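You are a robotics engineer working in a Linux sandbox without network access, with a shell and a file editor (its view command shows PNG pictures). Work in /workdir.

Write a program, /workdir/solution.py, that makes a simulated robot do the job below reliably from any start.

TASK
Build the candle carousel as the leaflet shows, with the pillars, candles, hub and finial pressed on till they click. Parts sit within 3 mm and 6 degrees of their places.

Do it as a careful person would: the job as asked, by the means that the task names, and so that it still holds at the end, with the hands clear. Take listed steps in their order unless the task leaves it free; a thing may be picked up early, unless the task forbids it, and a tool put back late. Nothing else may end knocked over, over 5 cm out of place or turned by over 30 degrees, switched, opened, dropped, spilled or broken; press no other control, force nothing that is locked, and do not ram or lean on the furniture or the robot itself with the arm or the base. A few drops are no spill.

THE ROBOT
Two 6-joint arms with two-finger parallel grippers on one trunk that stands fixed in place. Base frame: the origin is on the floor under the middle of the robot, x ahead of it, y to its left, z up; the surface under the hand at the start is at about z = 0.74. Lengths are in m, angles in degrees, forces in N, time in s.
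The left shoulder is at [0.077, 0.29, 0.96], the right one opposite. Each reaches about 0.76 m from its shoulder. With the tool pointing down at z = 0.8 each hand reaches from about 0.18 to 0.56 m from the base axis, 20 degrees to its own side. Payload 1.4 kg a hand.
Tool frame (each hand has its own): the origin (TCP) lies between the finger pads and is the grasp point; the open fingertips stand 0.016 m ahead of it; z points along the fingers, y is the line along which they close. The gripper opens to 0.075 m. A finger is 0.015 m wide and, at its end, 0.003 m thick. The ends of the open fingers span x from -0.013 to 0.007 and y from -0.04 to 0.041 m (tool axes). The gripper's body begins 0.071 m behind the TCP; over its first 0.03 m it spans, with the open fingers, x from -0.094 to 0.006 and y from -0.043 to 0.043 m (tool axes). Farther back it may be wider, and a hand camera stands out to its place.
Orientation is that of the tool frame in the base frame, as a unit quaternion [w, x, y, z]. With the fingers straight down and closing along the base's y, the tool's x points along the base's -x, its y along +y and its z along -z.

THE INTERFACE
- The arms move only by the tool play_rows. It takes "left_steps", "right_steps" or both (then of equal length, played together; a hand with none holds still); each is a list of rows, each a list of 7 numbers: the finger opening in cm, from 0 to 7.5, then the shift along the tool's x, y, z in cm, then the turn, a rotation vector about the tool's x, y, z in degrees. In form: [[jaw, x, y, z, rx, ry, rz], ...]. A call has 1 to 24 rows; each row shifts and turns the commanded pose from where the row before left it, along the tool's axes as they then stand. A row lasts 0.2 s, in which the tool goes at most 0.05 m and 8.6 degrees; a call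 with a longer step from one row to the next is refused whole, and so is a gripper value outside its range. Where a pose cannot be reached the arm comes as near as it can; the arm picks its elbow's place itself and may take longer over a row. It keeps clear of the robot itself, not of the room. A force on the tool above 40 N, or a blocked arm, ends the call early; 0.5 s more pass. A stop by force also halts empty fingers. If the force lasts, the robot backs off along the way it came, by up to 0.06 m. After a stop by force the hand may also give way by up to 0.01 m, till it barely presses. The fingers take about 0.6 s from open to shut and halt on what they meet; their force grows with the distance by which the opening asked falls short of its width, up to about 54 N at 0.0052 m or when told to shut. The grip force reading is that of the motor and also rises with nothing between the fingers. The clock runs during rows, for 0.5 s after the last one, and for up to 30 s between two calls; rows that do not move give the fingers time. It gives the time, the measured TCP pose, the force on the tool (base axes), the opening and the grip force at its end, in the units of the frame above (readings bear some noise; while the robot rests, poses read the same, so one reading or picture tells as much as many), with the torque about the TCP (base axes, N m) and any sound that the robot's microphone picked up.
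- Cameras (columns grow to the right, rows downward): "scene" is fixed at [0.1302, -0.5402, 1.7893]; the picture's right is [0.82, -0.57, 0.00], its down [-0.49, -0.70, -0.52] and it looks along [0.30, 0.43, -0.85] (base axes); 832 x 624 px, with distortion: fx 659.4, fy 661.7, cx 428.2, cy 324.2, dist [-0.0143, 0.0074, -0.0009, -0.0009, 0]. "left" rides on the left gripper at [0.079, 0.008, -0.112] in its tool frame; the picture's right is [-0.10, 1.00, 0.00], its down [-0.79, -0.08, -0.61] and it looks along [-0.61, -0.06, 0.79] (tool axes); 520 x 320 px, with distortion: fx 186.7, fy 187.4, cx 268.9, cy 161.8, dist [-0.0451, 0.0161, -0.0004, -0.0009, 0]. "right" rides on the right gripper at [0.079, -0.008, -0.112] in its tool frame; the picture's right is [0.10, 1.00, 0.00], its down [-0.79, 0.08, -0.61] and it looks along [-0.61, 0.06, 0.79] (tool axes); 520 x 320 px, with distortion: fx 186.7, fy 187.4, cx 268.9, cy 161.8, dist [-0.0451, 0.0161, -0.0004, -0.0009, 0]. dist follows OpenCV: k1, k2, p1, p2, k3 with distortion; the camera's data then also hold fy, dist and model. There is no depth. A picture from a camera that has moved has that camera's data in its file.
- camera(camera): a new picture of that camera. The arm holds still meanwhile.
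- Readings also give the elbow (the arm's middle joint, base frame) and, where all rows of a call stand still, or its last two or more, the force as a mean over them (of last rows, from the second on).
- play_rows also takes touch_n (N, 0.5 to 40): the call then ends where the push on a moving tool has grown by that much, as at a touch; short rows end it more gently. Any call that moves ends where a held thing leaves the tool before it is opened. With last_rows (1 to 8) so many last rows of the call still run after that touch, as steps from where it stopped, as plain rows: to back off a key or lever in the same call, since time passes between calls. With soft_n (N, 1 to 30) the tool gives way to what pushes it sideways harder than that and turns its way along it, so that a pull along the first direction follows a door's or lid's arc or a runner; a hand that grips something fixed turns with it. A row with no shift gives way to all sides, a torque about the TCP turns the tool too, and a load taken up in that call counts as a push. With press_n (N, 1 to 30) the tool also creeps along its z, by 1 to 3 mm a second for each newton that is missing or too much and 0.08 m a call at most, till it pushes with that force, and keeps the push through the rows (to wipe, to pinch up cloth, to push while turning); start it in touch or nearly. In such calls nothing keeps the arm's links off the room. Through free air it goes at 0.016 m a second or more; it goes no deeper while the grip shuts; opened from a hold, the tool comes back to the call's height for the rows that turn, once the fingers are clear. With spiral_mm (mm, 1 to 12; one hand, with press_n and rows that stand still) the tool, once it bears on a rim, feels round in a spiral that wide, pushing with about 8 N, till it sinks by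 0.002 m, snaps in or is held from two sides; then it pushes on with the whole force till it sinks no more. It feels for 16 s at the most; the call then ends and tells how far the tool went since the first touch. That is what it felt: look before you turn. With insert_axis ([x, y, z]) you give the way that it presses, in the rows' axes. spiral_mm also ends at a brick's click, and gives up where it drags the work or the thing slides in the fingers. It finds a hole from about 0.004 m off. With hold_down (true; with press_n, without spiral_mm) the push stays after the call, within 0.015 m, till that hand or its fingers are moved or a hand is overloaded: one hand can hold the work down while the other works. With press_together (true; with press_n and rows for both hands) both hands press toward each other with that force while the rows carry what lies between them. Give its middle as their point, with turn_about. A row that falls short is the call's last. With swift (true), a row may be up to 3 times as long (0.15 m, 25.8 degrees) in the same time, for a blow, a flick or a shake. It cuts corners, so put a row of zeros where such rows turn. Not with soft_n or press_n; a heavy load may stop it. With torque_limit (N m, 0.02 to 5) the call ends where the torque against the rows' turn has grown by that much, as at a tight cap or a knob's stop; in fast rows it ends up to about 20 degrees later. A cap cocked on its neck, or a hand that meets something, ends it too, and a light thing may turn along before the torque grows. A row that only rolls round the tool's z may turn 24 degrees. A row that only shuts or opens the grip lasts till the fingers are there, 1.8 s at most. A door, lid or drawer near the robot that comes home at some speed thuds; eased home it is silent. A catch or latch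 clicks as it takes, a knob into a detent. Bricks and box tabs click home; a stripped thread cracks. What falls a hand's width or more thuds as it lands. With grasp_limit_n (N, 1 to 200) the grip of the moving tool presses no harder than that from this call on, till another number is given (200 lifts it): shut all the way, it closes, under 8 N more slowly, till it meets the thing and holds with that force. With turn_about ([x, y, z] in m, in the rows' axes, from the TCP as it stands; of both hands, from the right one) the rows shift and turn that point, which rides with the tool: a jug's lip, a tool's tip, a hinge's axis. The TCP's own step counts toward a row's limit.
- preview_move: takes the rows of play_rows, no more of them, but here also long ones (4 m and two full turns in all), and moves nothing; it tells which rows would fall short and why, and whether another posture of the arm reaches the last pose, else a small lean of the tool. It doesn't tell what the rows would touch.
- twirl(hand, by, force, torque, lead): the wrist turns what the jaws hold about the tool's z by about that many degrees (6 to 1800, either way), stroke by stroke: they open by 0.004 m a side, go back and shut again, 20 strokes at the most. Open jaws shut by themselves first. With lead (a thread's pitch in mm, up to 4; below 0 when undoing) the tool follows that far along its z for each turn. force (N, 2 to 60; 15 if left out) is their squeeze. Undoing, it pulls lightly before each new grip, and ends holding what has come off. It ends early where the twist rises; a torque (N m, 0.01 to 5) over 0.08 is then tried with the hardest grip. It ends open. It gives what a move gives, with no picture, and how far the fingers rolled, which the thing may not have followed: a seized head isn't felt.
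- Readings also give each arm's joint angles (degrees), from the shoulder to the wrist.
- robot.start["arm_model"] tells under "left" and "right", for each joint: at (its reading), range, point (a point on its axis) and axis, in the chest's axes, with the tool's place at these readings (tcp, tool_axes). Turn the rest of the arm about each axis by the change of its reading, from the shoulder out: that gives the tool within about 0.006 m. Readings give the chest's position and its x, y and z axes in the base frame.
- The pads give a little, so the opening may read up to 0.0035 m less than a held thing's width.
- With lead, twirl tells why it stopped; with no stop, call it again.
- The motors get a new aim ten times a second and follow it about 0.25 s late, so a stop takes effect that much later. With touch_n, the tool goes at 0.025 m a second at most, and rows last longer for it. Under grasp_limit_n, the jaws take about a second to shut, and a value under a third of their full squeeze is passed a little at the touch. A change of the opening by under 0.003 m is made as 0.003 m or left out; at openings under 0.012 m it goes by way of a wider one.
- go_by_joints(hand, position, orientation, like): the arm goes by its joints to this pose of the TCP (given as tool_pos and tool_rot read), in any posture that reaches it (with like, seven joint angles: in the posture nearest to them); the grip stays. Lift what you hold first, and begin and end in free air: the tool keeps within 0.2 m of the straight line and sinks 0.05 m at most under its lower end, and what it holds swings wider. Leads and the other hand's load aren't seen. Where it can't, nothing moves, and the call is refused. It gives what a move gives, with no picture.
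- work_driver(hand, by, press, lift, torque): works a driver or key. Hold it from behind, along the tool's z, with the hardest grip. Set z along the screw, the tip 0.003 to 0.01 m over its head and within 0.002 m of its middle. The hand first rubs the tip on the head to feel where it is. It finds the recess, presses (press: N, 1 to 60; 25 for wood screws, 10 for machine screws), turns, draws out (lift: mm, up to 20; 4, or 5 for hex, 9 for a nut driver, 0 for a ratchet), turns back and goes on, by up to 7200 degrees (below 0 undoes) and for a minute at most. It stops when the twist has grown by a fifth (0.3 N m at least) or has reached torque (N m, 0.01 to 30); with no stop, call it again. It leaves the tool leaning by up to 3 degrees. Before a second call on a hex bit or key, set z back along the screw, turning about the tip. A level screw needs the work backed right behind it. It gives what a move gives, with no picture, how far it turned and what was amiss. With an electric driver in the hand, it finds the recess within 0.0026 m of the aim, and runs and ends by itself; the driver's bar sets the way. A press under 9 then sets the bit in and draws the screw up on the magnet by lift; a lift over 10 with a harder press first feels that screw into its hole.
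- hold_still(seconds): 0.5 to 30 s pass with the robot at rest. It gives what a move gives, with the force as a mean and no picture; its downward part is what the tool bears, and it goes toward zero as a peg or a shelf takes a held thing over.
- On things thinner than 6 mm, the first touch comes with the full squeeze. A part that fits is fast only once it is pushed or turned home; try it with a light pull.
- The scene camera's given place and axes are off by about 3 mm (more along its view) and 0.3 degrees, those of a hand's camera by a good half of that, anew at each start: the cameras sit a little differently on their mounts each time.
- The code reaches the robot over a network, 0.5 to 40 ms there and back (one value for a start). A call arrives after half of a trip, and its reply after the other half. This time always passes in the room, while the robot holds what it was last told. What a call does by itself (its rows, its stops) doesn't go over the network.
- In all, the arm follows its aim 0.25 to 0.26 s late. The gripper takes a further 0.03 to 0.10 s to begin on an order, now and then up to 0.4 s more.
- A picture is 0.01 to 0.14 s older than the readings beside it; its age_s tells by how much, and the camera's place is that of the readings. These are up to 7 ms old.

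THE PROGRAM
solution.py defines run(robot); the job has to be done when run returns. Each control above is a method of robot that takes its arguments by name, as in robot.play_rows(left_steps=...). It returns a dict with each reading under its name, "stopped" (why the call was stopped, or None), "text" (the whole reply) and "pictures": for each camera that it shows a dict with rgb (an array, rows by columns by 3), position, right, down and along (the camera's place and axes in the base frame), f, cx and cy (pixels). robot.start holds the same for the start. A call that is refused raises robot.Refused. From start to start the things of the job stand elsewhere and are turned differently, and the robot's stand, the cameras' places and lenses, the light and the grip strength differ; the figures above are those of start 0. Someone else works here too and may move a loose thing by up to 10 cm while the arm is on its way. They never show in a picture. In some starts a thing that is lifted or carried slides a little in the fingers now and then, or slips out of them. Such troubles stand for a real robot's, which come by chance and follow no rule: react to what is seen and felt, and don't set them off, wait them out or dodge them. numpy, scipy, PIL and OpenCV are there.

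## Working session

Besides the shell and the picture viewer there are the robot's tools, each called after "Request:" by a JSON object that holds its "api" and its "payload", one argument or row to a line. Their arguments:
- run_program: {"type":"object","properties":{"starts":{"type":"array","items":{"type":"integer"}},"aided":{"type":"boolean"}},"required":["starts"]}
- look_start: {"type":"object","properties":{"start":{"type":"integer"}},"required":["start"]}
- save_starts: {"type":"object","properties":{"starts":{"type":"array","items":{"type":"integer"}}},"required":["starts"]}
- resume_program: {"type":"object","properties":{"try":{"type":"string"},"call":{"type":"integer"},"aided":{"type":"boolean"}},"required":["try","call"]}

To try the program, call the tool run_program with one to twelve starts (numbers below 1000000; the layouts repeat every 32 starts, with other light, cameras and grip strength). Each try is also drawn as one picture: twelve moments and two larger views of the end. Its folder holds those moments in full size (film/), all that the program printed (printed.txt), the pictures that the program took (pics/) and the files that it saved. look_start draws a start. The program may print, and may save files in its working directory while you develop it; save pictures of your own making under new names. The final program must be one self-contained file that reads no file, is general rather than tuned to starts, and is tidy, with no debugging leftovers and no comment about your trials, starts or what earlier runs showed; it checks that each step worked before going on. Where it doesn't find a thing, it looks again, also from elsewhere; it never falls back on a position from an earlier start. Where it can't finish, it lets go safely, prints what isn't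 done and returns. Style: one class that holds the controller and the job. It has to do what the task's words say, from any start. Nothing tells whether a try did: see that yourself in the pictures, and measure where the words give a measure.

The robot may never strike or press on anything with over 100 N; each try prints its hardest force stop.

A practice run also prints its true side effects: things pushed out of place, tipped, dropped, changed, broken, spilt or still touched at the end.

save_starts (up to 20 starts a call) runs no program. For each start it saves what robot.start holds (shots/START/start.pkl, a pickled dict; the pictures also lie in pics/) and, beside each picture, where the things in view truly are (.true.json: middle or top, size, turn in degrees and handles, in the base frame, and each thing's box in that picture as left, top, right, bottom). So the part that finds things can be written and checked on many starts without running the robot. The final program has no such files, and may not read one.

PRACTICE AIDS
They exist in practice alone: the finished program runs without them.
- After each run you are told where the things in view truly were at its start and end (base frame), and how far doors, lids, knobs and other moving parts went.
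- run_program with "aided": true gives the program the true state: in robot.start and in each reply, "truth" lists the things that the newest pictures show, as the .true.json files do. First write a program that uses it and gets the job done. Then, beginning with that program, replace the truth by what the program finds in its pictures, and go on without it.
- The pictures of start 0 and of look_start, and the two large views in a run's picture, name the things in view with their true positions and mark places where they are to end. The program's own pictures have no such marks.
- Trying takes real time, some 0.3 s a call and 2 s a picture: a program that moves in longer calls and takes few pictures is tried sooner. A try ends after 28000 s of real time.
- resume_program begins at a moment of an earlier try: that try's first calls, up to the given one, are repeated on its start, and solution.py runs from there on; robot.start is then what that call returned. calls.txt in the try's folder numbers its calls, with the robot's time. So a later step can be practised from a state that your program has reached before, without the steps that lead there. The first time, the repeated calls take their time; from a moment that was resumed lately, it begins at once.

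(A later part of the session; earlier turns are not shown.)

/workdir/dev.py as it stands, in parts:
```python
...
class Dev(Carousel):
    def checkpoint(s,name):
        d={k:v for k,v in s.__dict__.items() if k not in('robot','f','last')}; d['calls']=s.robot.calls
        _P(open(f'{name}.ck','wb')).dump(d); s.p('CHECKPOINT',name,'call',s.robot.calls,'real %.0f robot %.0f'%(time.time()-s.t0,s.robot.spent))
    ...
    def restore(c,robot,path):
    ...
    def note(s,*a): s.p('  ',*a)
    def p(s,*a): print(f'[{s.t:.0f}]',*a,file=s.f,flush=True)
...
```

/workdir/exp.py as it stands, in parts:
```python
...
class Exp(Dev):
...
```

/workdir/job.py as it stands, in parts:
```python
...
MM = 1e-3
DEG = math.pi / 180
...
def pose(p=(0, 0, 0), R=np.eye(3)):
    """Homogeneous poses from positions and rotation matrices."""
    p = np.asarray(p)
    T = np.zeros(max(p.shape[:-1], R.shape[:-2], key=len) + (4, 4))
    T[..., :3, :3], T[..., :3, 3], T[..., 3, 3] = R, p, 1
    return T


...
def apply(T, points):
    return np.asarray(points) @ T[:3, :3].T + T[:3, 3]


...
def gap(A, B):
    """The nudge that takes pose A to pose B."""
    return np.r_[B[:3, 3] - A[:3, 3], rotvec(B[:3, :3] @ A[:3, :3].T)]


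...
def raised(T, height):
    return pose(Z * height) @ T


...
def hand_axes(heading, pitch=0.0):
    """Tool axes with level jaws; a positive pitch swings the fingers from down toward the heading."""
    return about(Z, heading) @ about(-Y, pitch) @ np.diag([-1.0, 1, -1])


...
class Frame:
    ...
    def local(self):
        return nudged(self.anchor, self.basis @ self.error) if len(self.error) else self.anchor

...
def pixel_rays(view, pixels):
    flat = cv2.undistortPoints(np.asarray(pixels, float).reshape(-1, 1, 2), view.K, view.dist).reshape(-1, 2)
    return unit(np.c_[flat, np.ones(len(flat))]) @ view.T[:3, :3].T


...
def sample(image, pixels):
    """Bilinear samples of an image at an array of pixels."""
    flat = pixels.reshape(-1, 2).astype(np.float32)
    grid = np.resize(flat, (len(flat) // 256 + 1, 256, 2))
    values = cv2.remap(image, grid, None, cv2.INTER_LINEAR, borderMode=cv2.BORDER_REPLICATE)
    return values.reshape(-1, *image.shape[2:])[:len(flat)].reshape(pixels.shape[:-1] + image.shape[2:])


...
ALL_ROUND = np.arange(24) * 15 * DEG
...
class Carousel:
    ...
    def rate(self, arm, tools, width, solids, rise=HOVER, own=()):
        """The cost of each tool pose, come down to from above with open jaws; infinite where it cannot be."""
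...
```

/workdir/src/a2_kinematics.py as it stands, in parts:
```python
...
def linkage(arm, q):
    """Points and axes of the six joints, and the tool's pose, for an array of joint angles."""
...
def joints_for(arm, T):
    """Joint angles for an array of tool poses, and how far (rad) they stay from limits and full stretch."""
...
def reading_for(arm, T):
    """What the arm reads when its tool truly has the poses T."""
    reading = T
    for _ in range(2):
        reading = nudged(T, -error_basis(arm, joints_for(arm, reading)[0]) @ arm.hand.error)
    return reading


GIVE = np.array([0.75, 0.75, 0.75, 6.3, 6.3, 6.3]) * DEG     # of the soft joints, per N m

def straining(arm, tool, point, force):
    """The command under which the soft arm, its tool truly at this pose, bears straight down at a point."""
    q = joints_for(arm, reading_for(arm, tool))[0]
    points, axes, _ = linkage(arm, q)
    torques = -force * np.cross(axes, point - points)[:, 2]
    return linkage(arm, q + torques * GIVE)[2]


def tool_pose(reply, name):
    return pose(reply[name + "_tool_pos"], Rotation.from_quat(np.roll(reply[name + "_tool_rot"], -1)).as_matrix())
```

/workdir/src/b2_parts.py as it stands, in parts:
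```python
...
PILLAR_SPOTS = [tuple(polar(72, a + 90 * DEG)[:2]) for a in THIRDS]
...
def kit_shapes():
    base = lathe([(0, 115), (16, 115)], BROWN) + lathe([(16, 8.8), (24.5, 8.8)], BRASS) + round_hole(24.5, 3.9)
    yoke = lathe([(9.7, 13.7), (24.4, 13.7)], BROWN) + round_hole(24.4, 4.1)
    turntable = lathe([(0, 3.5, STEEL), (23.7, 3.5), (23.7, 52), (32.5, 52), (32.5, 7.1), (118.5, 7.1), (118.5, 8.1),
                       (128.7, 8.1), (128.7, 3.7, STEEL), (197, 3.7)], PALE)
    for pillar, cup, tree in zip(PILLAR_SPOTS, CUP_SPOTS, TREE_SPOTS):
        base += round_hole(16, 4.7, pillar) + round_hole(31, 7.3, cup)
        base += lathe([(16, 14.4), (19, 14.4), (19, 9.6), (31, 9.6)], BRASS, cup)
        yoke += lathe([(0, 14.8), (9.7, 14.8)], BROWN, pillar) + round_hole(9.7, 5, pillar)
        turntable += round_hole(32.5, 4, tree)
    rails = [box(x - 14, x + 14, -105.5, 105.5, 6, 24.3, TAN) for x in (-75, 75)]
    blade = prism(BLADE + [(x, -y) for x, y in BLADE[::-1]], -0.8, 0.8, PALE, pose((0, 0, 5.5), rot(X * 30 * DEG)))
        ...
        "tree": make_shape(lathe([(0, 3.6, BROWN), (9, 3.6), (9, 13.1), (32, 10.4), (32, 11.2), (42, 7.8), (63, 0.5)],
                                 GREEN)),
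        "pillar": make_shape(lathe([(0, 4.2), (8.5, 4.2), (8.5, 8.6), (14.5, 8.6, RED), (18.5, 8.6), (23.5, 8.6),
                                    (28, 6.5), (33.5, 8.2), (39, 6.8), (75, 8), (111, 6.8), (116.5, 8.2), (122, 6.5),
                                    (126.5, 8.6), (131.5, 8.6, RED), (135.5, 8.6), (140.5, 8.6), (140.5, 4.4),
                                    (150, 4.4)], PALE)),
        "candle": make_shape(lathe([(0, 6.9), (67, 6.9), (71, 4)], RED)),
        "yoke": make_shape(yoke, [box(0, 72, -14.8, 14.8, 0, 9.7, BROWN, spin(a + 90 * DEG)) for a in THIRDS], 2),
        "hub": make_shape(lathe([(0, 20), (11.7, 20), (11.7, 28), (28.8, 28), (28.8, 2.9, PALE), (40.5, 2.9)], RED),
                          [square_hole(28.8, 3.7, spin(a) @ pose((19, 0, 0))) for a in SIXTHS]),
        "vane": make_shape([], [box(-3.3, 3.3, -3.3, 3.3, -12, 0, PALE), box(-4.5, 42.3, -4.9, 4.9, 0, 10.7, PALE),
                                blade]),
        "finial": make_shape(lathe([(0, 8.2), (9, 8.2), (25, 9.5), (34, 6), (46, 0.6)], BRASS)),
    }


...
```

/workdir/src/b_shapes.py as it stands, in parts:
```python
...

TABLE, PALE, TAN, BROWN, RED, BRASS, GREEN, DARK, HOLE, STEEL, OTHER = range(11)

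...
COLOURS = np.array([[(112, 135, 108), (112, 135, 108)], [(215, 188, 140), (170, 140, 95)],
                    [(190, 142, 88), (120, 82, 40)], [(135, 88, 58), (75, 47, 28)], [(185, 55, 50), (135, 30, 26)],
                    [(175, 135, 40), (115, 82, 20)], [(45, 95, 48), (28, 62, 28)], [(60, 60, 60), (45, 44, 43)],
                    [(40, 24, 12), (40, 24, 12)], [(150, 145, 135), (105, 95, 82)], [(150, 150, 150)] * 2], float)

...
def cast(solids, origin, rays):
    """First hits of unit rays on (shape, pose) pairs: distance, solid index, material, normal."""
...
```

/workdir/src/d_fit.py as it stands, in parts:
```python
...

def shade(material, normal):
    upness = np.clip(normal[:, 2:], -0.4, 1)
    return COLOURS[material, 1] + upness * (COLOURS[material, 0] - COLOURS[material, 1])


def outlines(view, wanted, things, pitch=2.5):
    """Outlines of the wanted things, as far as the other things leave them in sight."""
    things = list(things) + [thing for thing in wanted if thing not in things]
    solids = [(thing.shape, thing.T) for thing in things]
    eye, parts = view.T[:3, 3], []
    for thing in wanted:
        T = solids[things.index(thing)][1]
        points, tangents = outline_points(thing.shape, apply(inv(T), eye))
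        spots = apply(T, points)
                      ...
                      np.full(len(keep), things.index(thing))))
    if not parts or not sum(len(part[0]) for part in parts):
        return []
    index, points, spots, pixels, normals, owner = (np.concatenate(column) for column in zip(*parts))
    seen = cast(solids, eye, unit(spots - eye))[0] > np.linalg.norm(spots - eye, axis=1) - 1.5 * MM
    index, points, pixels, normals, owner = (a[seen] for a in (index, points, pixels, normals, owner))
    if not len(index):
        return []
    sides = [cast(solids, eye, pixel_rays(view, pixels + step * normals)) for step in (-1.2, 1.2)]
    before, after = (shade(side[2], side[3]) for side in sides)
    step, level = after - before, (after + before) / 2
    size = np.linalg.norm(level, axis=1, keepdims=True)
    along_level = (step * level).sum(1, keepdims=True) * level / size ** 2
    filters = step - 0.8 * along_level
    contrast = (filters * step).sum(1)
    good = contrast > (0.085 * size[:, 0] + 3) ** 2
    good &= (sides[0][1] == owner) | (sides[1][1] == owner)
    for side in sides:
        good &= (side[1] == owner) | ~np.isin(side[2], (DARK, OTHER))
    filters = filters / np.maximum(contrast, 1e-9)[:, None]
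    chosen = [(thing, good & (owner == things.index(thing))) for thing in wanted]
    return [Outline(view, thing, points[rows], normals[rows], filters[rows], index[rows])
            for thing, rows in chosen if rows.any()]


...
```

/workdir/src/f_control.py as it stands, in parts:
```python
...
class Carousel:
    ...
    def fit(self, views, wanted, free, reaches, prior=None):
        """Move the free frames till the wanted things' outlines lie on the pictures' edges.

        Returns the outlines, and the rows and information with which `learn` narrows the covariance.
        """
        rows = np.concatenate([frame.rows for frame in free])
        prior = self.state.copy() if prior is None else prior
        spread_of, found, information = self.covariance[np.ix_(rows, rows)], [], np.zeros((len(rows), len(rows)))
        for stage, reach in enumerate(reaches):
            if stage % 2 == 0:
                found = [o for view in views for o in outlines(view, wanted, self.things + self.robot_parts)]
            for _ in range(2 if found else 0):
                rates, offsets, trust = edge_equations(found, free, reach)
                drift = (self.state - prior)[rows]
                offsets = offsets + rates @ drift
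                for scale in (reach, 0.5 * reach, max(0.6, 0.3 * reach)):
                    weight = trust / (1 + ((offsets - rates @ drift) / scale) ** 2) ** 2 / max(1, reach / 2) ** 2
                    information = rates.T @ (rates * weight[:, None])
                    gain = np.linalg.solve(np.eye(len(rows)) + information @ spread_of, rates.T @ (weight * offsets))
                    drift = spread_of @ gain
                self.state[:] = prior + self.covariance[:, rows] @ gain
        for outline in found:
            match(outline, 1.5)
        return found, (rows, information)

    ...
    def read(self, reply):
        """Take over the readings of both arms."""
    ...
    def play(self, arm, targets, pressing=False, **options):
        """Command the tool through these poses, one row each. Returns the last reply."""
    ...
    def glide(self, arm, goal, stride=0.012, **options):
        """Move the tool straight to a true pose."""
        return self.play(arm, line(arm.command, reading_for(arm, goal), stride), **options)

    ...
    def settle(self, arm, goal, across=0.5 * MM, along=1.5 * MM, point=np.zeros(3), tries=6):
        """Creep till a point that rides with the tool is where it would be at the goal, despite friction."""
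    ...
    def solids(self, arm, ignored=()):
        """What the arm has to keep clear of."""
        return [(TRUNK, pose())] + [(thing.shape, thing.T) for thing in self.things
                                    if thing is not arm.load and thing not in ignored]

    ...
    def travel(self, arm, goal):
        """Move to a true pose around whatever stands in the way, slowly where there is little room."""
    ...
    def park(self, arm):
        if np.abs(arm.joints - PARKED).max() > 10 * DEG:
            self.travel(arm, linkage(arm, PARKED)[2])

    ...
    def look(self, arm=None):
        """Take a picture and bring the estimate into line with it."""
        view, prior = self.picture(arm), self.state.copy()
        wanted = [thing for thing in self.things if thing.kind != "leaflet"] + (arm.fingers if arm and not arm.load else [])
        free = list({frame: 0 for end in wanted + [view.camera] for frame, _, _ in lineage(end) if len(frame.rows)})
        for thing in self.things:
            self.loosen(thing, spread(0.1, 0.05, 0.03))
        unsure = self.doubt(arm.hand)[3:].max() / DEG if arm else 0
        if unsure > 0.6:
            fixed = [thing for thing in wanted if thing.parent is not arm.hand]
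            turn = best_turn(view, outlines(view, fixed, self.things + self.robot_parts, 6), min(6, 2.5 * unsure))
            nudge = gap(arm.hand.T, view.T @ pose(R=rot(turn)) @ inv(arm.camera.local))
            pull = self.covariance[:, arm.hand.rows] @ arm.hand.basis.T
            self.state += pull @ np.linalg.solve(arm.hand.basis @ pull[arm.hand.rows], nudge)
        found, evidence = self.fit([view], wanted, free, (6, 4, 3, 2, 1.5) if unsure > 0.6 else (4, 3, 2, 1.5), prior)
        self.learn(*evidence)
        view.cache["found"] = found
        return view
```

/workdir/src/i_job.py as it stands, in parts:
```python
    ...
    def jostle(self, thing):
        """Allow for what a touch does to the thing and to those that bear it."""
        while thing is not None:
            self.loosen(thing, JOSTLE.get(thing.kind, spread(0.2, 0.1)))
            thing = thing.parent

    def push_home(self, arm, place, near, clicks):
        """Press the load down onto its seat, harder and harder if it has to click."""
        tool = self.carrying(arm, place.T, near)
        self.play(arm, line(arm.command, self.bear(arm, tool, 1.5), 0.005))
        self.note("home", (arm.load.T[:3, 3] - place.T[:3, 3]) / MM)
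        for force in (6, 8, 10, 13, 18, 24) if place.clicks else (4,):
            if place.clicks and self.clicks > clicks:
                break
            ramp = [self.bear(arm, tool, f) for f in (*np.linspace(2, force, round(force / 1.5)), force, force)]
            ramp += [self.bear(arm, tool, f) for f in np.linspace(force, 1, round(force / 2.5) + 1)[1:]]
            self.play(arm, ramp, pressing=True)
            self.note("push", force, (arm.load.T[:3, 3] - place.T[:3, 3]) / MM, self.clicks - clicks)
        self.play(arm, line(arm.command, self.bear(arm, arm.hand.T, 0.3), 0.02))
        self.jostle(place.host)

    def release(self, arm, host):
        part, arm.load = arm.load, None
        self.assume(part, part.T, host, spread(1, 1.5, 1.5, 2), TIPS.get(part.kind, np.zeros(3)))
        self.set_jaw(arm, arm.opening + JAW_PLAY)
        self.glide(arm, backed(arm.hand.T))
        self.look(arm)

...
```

View /workdir/v/m.png

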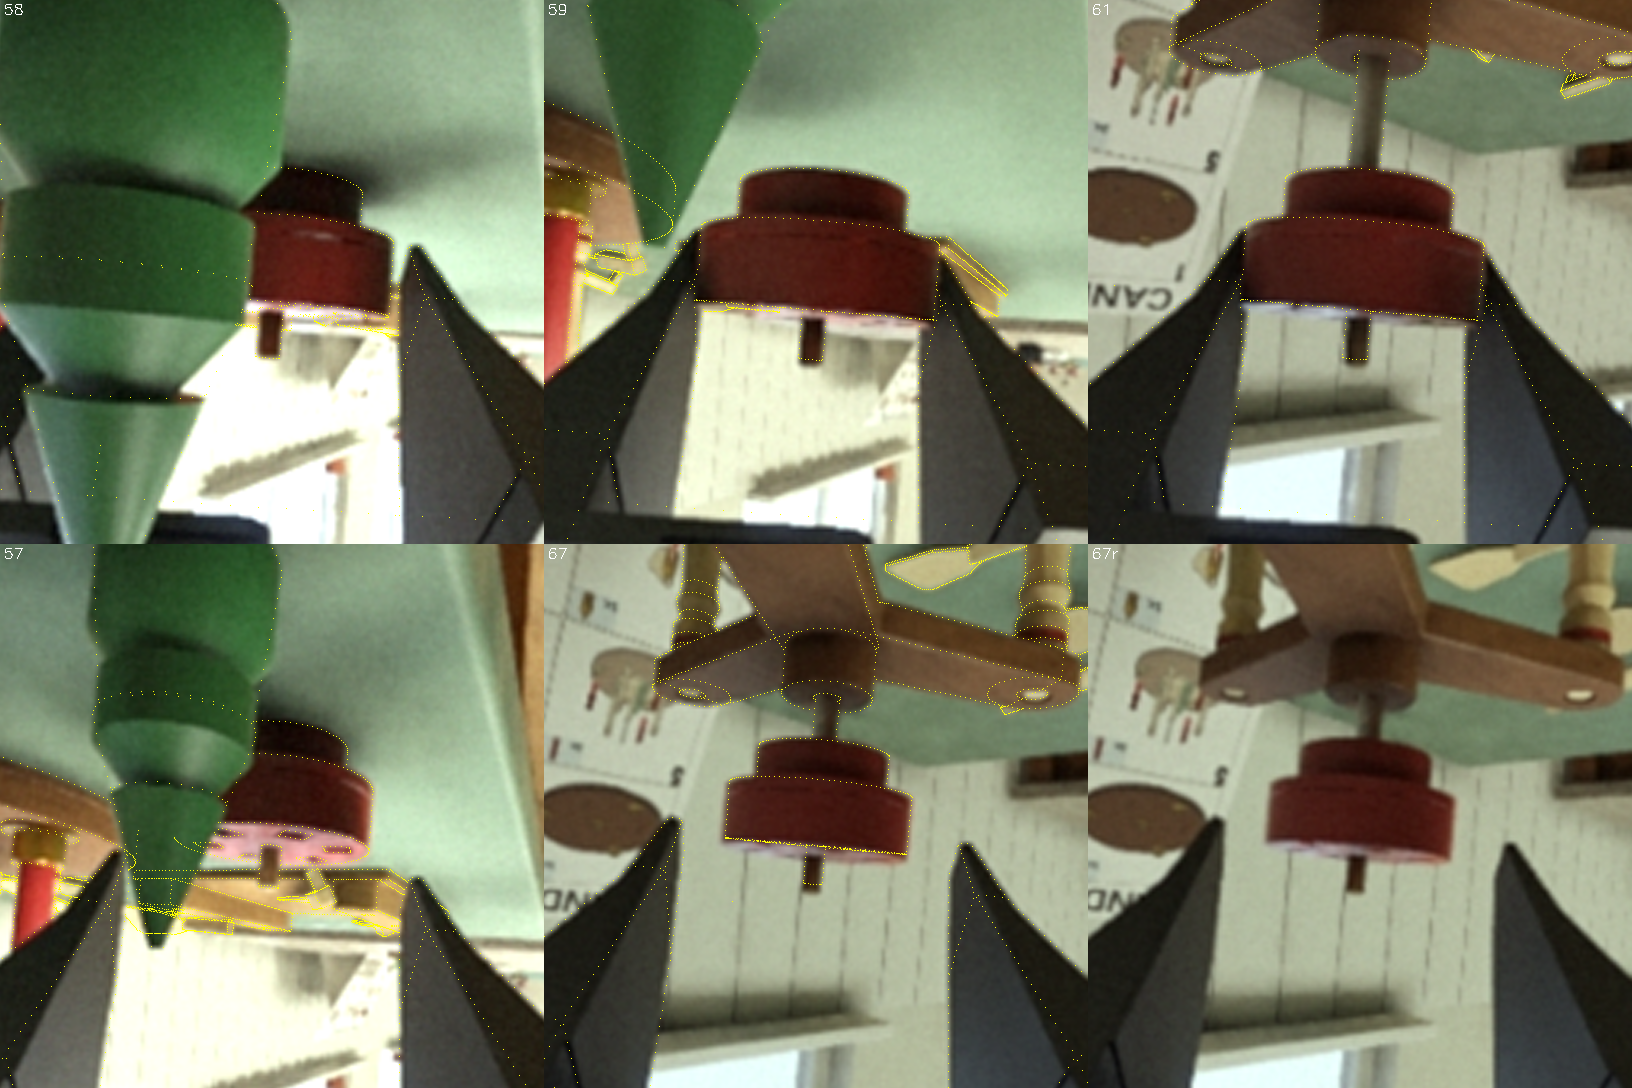

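```bash
cd /workdir && python3 - <<'E'
s=open('src/a2_kinematics.py').read()
a=s.index('def straining('); b=s.index('def tool_pose')
s=s[:a]+'''def straining(arm, tool, point, force):
    """The commands under which the soft arm, its tool truly at this pose, bears straight down at a point."""
    points, axes, _ = linkage(arm, joints_for(arm, tool)[0])
    torques = np.multiply.outer(force, np.cross(point - points, axes)[:, 2])
    return linkage(arm, joints_for(arm, reading_for(arm, tool))[0] + torques * GIVE)[2]


'''+s[b:]
open('src/a2_kinematics.py','w').write(s)
s=open('src/d_fit.py').read()
s=s.replace('''def shade(material, normal):
    upness = np.clip(normal[:, 2:], -0.4, 1)
    return COLOURS[material, 1] + upness * (COLOURS[material, 0] - COLOURS[material, 1])
''','''def shade(material, normal, rays):
    """The colours of surfaces; lacquered tops gleam when seen at a flat angle."""
    upness = np.clip(normal[:, 2:], -0.4, 1)
    colour = COLOURS[material, 1] + upness * (COLOURS[material, 0] - COLOURS[material, 1])
    gleam = np.minimum(3 * (1 - np.abs(rays[:, 2:])) ** 5, 0.9) * (upness > 0.9) * (material == RED)[:, None]
    return colour + gleam * (COLOURS[PAPER, 0] - colour)
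''')
s=s.replace('def outlines(view, wanted, things, pitch=2.5):','def outlines(view, wanted, things, pitch=2.5, reach=2):')
s=s.replace('''    sides = [cast(solids, eye, pixel_rays(view, pixels + step * normals)) for step in (-1.2, 1.2)]
    before, after = (shade(side[2], side[3]) for side in sides)
''','''    sides, colours = [], []
    for sign in (-1, 1):
        rays = pixel_rays(view, pixels + 1.2 * sign * normals)
        sides.append(cast(solids, eye, rays))
        behind = sample(view.image, pixels + sign * (reach + 1.5) * normals)
        colours.append(np.where(np.isin(sides[-1][2], (TABLE, PAPER))[:, None] & (sides[-1][1] != owner)[:, None],
                                behind, shade(*sides[-1][2:], rays)))
    before, after = colours
''')
s=s.replace("~np.isin(side[2], (DARK, OTHER))","(side[2] != DARK)")
open('src/d_fit.py','w').write(s)
s=open('src/b_shapes.py').read().replace('STEEL, OTHER = range','STEEL, PAPER = range').replace('[(150, 150, 150)] * 2]','[(205, 200, 190)] * 2]')
open('src/b_shapes.py','w').write(s)
s=open('src/f_control.py').read().replace("outlines(view, wanted, self.things + self.robot_parts)]","outlines(view, wanted, self.things + self.robot_parts, reach=reach)]").replace("self.things + self.robot_parts, 6), min","self.things + self.robot_parts, 6, 8), min")
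open('src/f_control.py','w').write(s)
s=open('src/b2_parts.py').read().replace("(28.8, 2.9, PALE), (40.5, 2.9)]","(28.8, 2.9), (41.5, 2.9)]")
open('src/b2_parts.py','w').write(s)
s=open('dev.py').read().replace('OTHER','PAPER'); open('dev.py','w').write(s)
s=open('src/i_job.py').read()
a=s.index('        for force in (6, 8, 10'); b=s.index('    def release(')
s=s[:a]+'''        self.press(arm, tool, apply(tool, arm.load.local[:3, 3]), (8, 12, 16, 20, 24, 28) if place.clicks else (4,), clicks + place.clicks)
        self.jostle(place.host)

    def press(self, arm, tool, point, forces, clicks):
        """Bear down at a point with one force after the other, till so many parts have clicked home."""
        for force in forces:
            up, down = (np.linspace(1, force, min(most, round(force / step) + 2))[1:] for most, step in ((14, 1.5), (9, 2.5)))
            self.play(arm, list(straining(arm, tool, point, np.r_[up, force, force, down[-2::-1], 0.5])), pressing=True)
            self.note("push", force, gap(tool, arm.hand.T)[:3] / MM, self.clicks - clicks)
            if self.clicks >= clicks:
                break

'''+s[b:]
open('src/i_job.py','w').write(s)
E
python3 build.py; cat > solution.py <<'E'
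import sys; sys.path.insert(0,'/workdir')
from exp import *
def run(robot):
    s=Exp.restore(robot,'/workdir/runs/027_start0/hub.ck')
    R,L=s.R,s.L; W=s.W; base=W['base']; tt=W['turntable']; s.verbose=False; tip=np.array([-.001,0,.016]); s.clicks=0
    for k in range(3):
        point=apply(W['yoke'].T,np.r_[PILLAR_SPOTS[k],9.7]*MM)
        tools=pose(point,hand_axes(ALL_ROUND[:,None],np.arange(0,71,10)*DEG))@pose(-tip)
        c=[s.rate(a,raised(tools,.004),-14,s.solids(a)) for a in s.arms]; arm=s.arms[int(c[1].min()<c[0].min())]; c=c[s.arms.index(arm)]
        s.p(arm.name,c.min(0)); tool=tools.reshape(-1,4,4)[c.argmin()]
        s.park(s.arms[1-s.arms.index(arm)]); arm.jaw=0; s.travel(arm,raised(tool,.025)); s.look(arm); s.glide(arm,raised(tool,.002),.006); s.settle(arm,raised(tool,.002),1.5*MM,4*MM,tip); s.glide(arm,raised(tool,-.002))
        s.press(arm,tool,point,(6,9,13),s.clicks+1); s.glide(arm,raised(tool,.03)); s.look(arm)
    s.park(arm); s.checkpoint('poked')
E
python3 mock.py runs/027_start0/hub.ck 2>&1 | tail -5; cat /tmp/mock/log.txt | grep -v 'LOOK\|push'
```

```text
mock ok 24 56.800000000000004 3.4468321800231934
[343] left [inf inf inf 2.1 2.  2.7 inf inf]
[20] left [1.5 1.2 1.2 1.4 1.7 2.1 2.6 inf]
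[36] left [inf inf 1.3 1.5 1.8 2.1 2.5 inf]
[57] CHECKPOINT poked call 285 real 3 robot 0
```

Request:
{"api": "resume_program", "payload": {
  "try": "027_start0",
  "call": 257,
  "aided": true
}}

```text
start 0: the program ran to its end; ended at 406 s after 31 calls; force stops 0; side effects: none; picture: runs/028_start0/film.png
truly, at the start (base frame, m): carousel base middle [0.504, 0.101, 0.756], turned -93.0 degrees; turntable middle [0.311, -0.35, 0.83], turned -70.0 degrees; fir tree middle [0.485, -0.121, 0.771], turned -172.0 degrees; fir tree middle [0.272, 0.006, 0.771], turned 43.0 degrees; fir tree middle [0.299, -0.045, 0.771], turned -175.0 degrees; three-armed yoke middle [0.622, -0.37, 0.752], turned -167.0 degrees; vane middle [0.405, 0.566, 0.747], turned 64.0 degrees; vane middle [0.381, 0.321, 0.752], turned 61.0 degrees; vane middle [0.593, 0.293, 0.747], turned 10.0 degrees; vane middle [0.642, 0.541, 0.747], turned -177.0 degrees; vane middle [0.54, 0.39, 0.767], turned 0.0 degrees; vane middle [0.705, 0.375, 0.747], turned -95.0 degrees; pillar middle [0.428, -0.088, 0.825], turned -92.0 degrees; candle middle [0.373, -0.086, 0.783], turned -92.0 degrees; pillar middle [0.426, -0.14, 0.825], turned -92.0 degrees; candle middle [0.371, -0.138, 0.783], turned -92.0 degrees
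truly, at the end (base frame, m): carousel base middle [0.505, 0.101, 0.756], turned -92.0 degrees; turntable middle [0.504, 0.101, 0.844], turned 61.0 degrees; fir tree middle [0.475, 0.084, 0.801], turned 129.0 degrees; fir tree middle [0.272, 0.006, 0.771], turned 43.0 degrees; fir tree middle [0.299, -0.045, 0.771], turned -175.0 degrees; three-armed yoke middle [0.522, 0.101, 0.901], turned -92.0 degrees; vane middle [0.405, 0.566, 0.747], turned 64.0 degrees; vane middle [0.381, 0.321, 0.752], turned 61.0 degrees; vane middle [0.593, 0.293, 0.747], turned 10.0 degrees; vane middle [0.642, 0.541, 0.747], turned -177.0 degrees; vane middle [0.54, 0.39, 0.767], turned 0.0 degrees; vane middle [0.705, 0.375, 0.747], turned -95.0 degrees; pillar middle [0.577, 0.099, 0.824], turned -48.0 degrees; candle middle [0.407, 0.105, 0.797], turned -78.0 degrees; pillar middle [0.47, 0.166, 0.823], turned -59.0 degrees; candle middle [0.369, -0.139, 0.783], turned -92.0 degrees
```

```bash
cd /workdir && cat runs/028_start0/log.txt | cut -c1-150
```

```text
[343] left [inf inf inf 2.1 2.  2.7 inf inf]
[349]  play l 23  at [572.2 108.  938.5] w 0.0 stops so far: 1
[349] LOOK 68 left moved [ 0.9 -0.8  0.2 -0.2 -0.  -0.1] 0.85s yoke 0.45/355 hub 0.30/250 fing 0.18/66 fing 0.16/62
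[351]  play l 5  at [573.8 108.7 914.2] w 0.0 stops so far: 1
[352]  play l 1  at [573.7 106.4 912.3] w 0.0 stops so far: 1
[352]  play l 1  at [571.2 106.7 912.1] w 0.0 stops so far: 1
[353]  play l 1  at [573.8 107.6 912.6] w 0.0 stops so far: 1
[356]  play l 10 {'pressing': True} at [574.  107.7 911.6] w 0.0 stops so far: 1
[356]    push 6 [ 2.1 -0.3  1.6] -1
[359]  play l 14 {'pressing': True} at [573.5 106.9 912.3] w 0.0 stops so far: 1
[359]    push 9 [ 1.6 -1.1  2.3] -1
[363]  play l 18 {'pressing': True} at [574.2 106.2 912. ] w 0.0 stops so far: 1
[363]    push 13 [ 2.2 -1.8  2.1] -1
[364]  play l 3  at [572.1 107.  937.9] w 0.0 stops so far: 1
[364] LOOK 69 left moved [-0.  -1.2 -0.2 -0.1 -0.  -0.3] 0.74s yoke 0.45/358 hub 0.31/248 fing 0.15/66 fing 0.16/61
[364] left [1.5 1.2 1.2 1.4 1.8 2.1 2.6 inf]
[368]  play l 16  at [466.1 163.5 940.2] w 0.0 stops so far: 1
[368] LOOK 70 left moved [ 0.5 -0.5 -0.2 -0.2 -0.2 -0. ] 0.99s hub 0.39/165 fing 0.14/65 fing 0.21/51
[370]  play l 4  at [465.3 163.8 916.6] w 0.0 stops so far: 1
[371]  play l 1  at [466.7 166.2 914.6] w 0.0 stops so far: 1
[372]  play l 1  at [469.4 165.1 914.3] w 0.0 stops so far: 1
[374]  play l 10 {'pressing': True} at [466.7 164.5 914.5] w 0.0 stops so far: 1
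[374]    push 6 [ 1.1 -0.9  2.1] -1
[378]  play l 14 {'pressing': True} at [466.9 165.  914.1] w 0.0 stops so far: 1
[378]    push 9 [ 1.3 -0.5  1.7] -1
[382]  play l 18 {'pressing': True} at [465.6 165.5 912.6] w 0.0 heard: snap | stops so far: 1
[382]    push 13 [0.  0.  0.2] 0
[383]  play l 3  at [465.7 166.  936.6] w 0.0 stops so far: 1
[383] LOOK 71 left moved [ 0.3  0.1 -0.3  0.  -0.   0. ] 1.35s yoke 0.55/364 hub 0.38/163 fing 0.17/63 fing 0.14/51
[383] left [inf inf 1.3 1.5 1.8 2.1 2.5 inf]
[387]  play l 12  at [462.3  43.4 940.7] w 0.0 stops so far: 1
[387] LOOK 72 left moved [1.4 0.5 0.1 0.  0.  0.2] 0.93s yoke 0.48/352 hub 0.37/239 fing 0.15/59 fing 0.25/47
[389]  play l 5  at [462.9  43.7 914.6] w 0.0 stops so far: 1
[390]  play l 1  at [465.   42.6 914.7] w 0.0 heard: pop | stops so far: 1
[392]  play l 10 {'pressing': True} at [461.2  43.3 914.8] w 0.0 stops so far: 1
[392]    push 6 [-0.3 -0.5  2.9] -1
[395]  play l 14 {'pressing': True} at [461.8  44.4 914.2] w 0.0 stops so far: 1
[395]    push 9 [0.3 0.6 2.2] -1
[400]  play l 18 {'pressing': True} at [461.8  44.7 914.9] w 0.0 heard: snap | stops so far: 1
[400]    push 13 [0.3 0.9 3. ] 0
[401]  play l 3  at [462.7  44.8 941.9] w 0.0 heard: snap | stops so far: 1
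[401] LOOK 73 left moved [-0.1 -0.2 -0.4  0.1 -0.  -0.1] 0.85s yoke 0.48/350 hub 0.41/238 fing 0.13/61 fing 0.22/47
[406]  play l 21  at [ 261.5  583.5 1161.1] w 0.0 stops so far: 1
[406] CHECKPOINT poked call 288 real 37 robot 33
```

```bash
cd /workdir && ls && wc -l src/*.py *.py
```

```text
__pycache__
build.py
calib0.pkl
calib1.pkl
dev.py
devshapes.py
exp.py
explib.py
job.py
kin.py
mock.py
mont.py
old
params.json
pics
play.pkl
probe.pkl
prof.py
rect.py
runs
shots
show.py
solution.py
src
start0
t3.py
t4.py
t5.py
t_k.py
v
world0.pkl
    91 src/a2_kinematics.py
   107 src/a_geometry.py
    52 src/b2_parts.py
   158 src/b_shapes.py
   115 src/c_camera.py
   140 src/d_fit.py
    60 src/e2_grips.py
   137 src/e_body.py
   229 src/f_control.py
    21 src/h_plan.py
    99 src/i_job.py
    11 build.py
   101 dev.py
    72 devshapes.py
    41 exp.py
    34 explib.py
  1219 job.py
    37 kin.py
    33 mock.py
    13 mont.py
    31 prof.py
    18 rect.py
    14 show.py
    13 solution.py
    37 t3.py
    16 t4.py
    12 t5.py
    31 t_k.py
  2942 total
```

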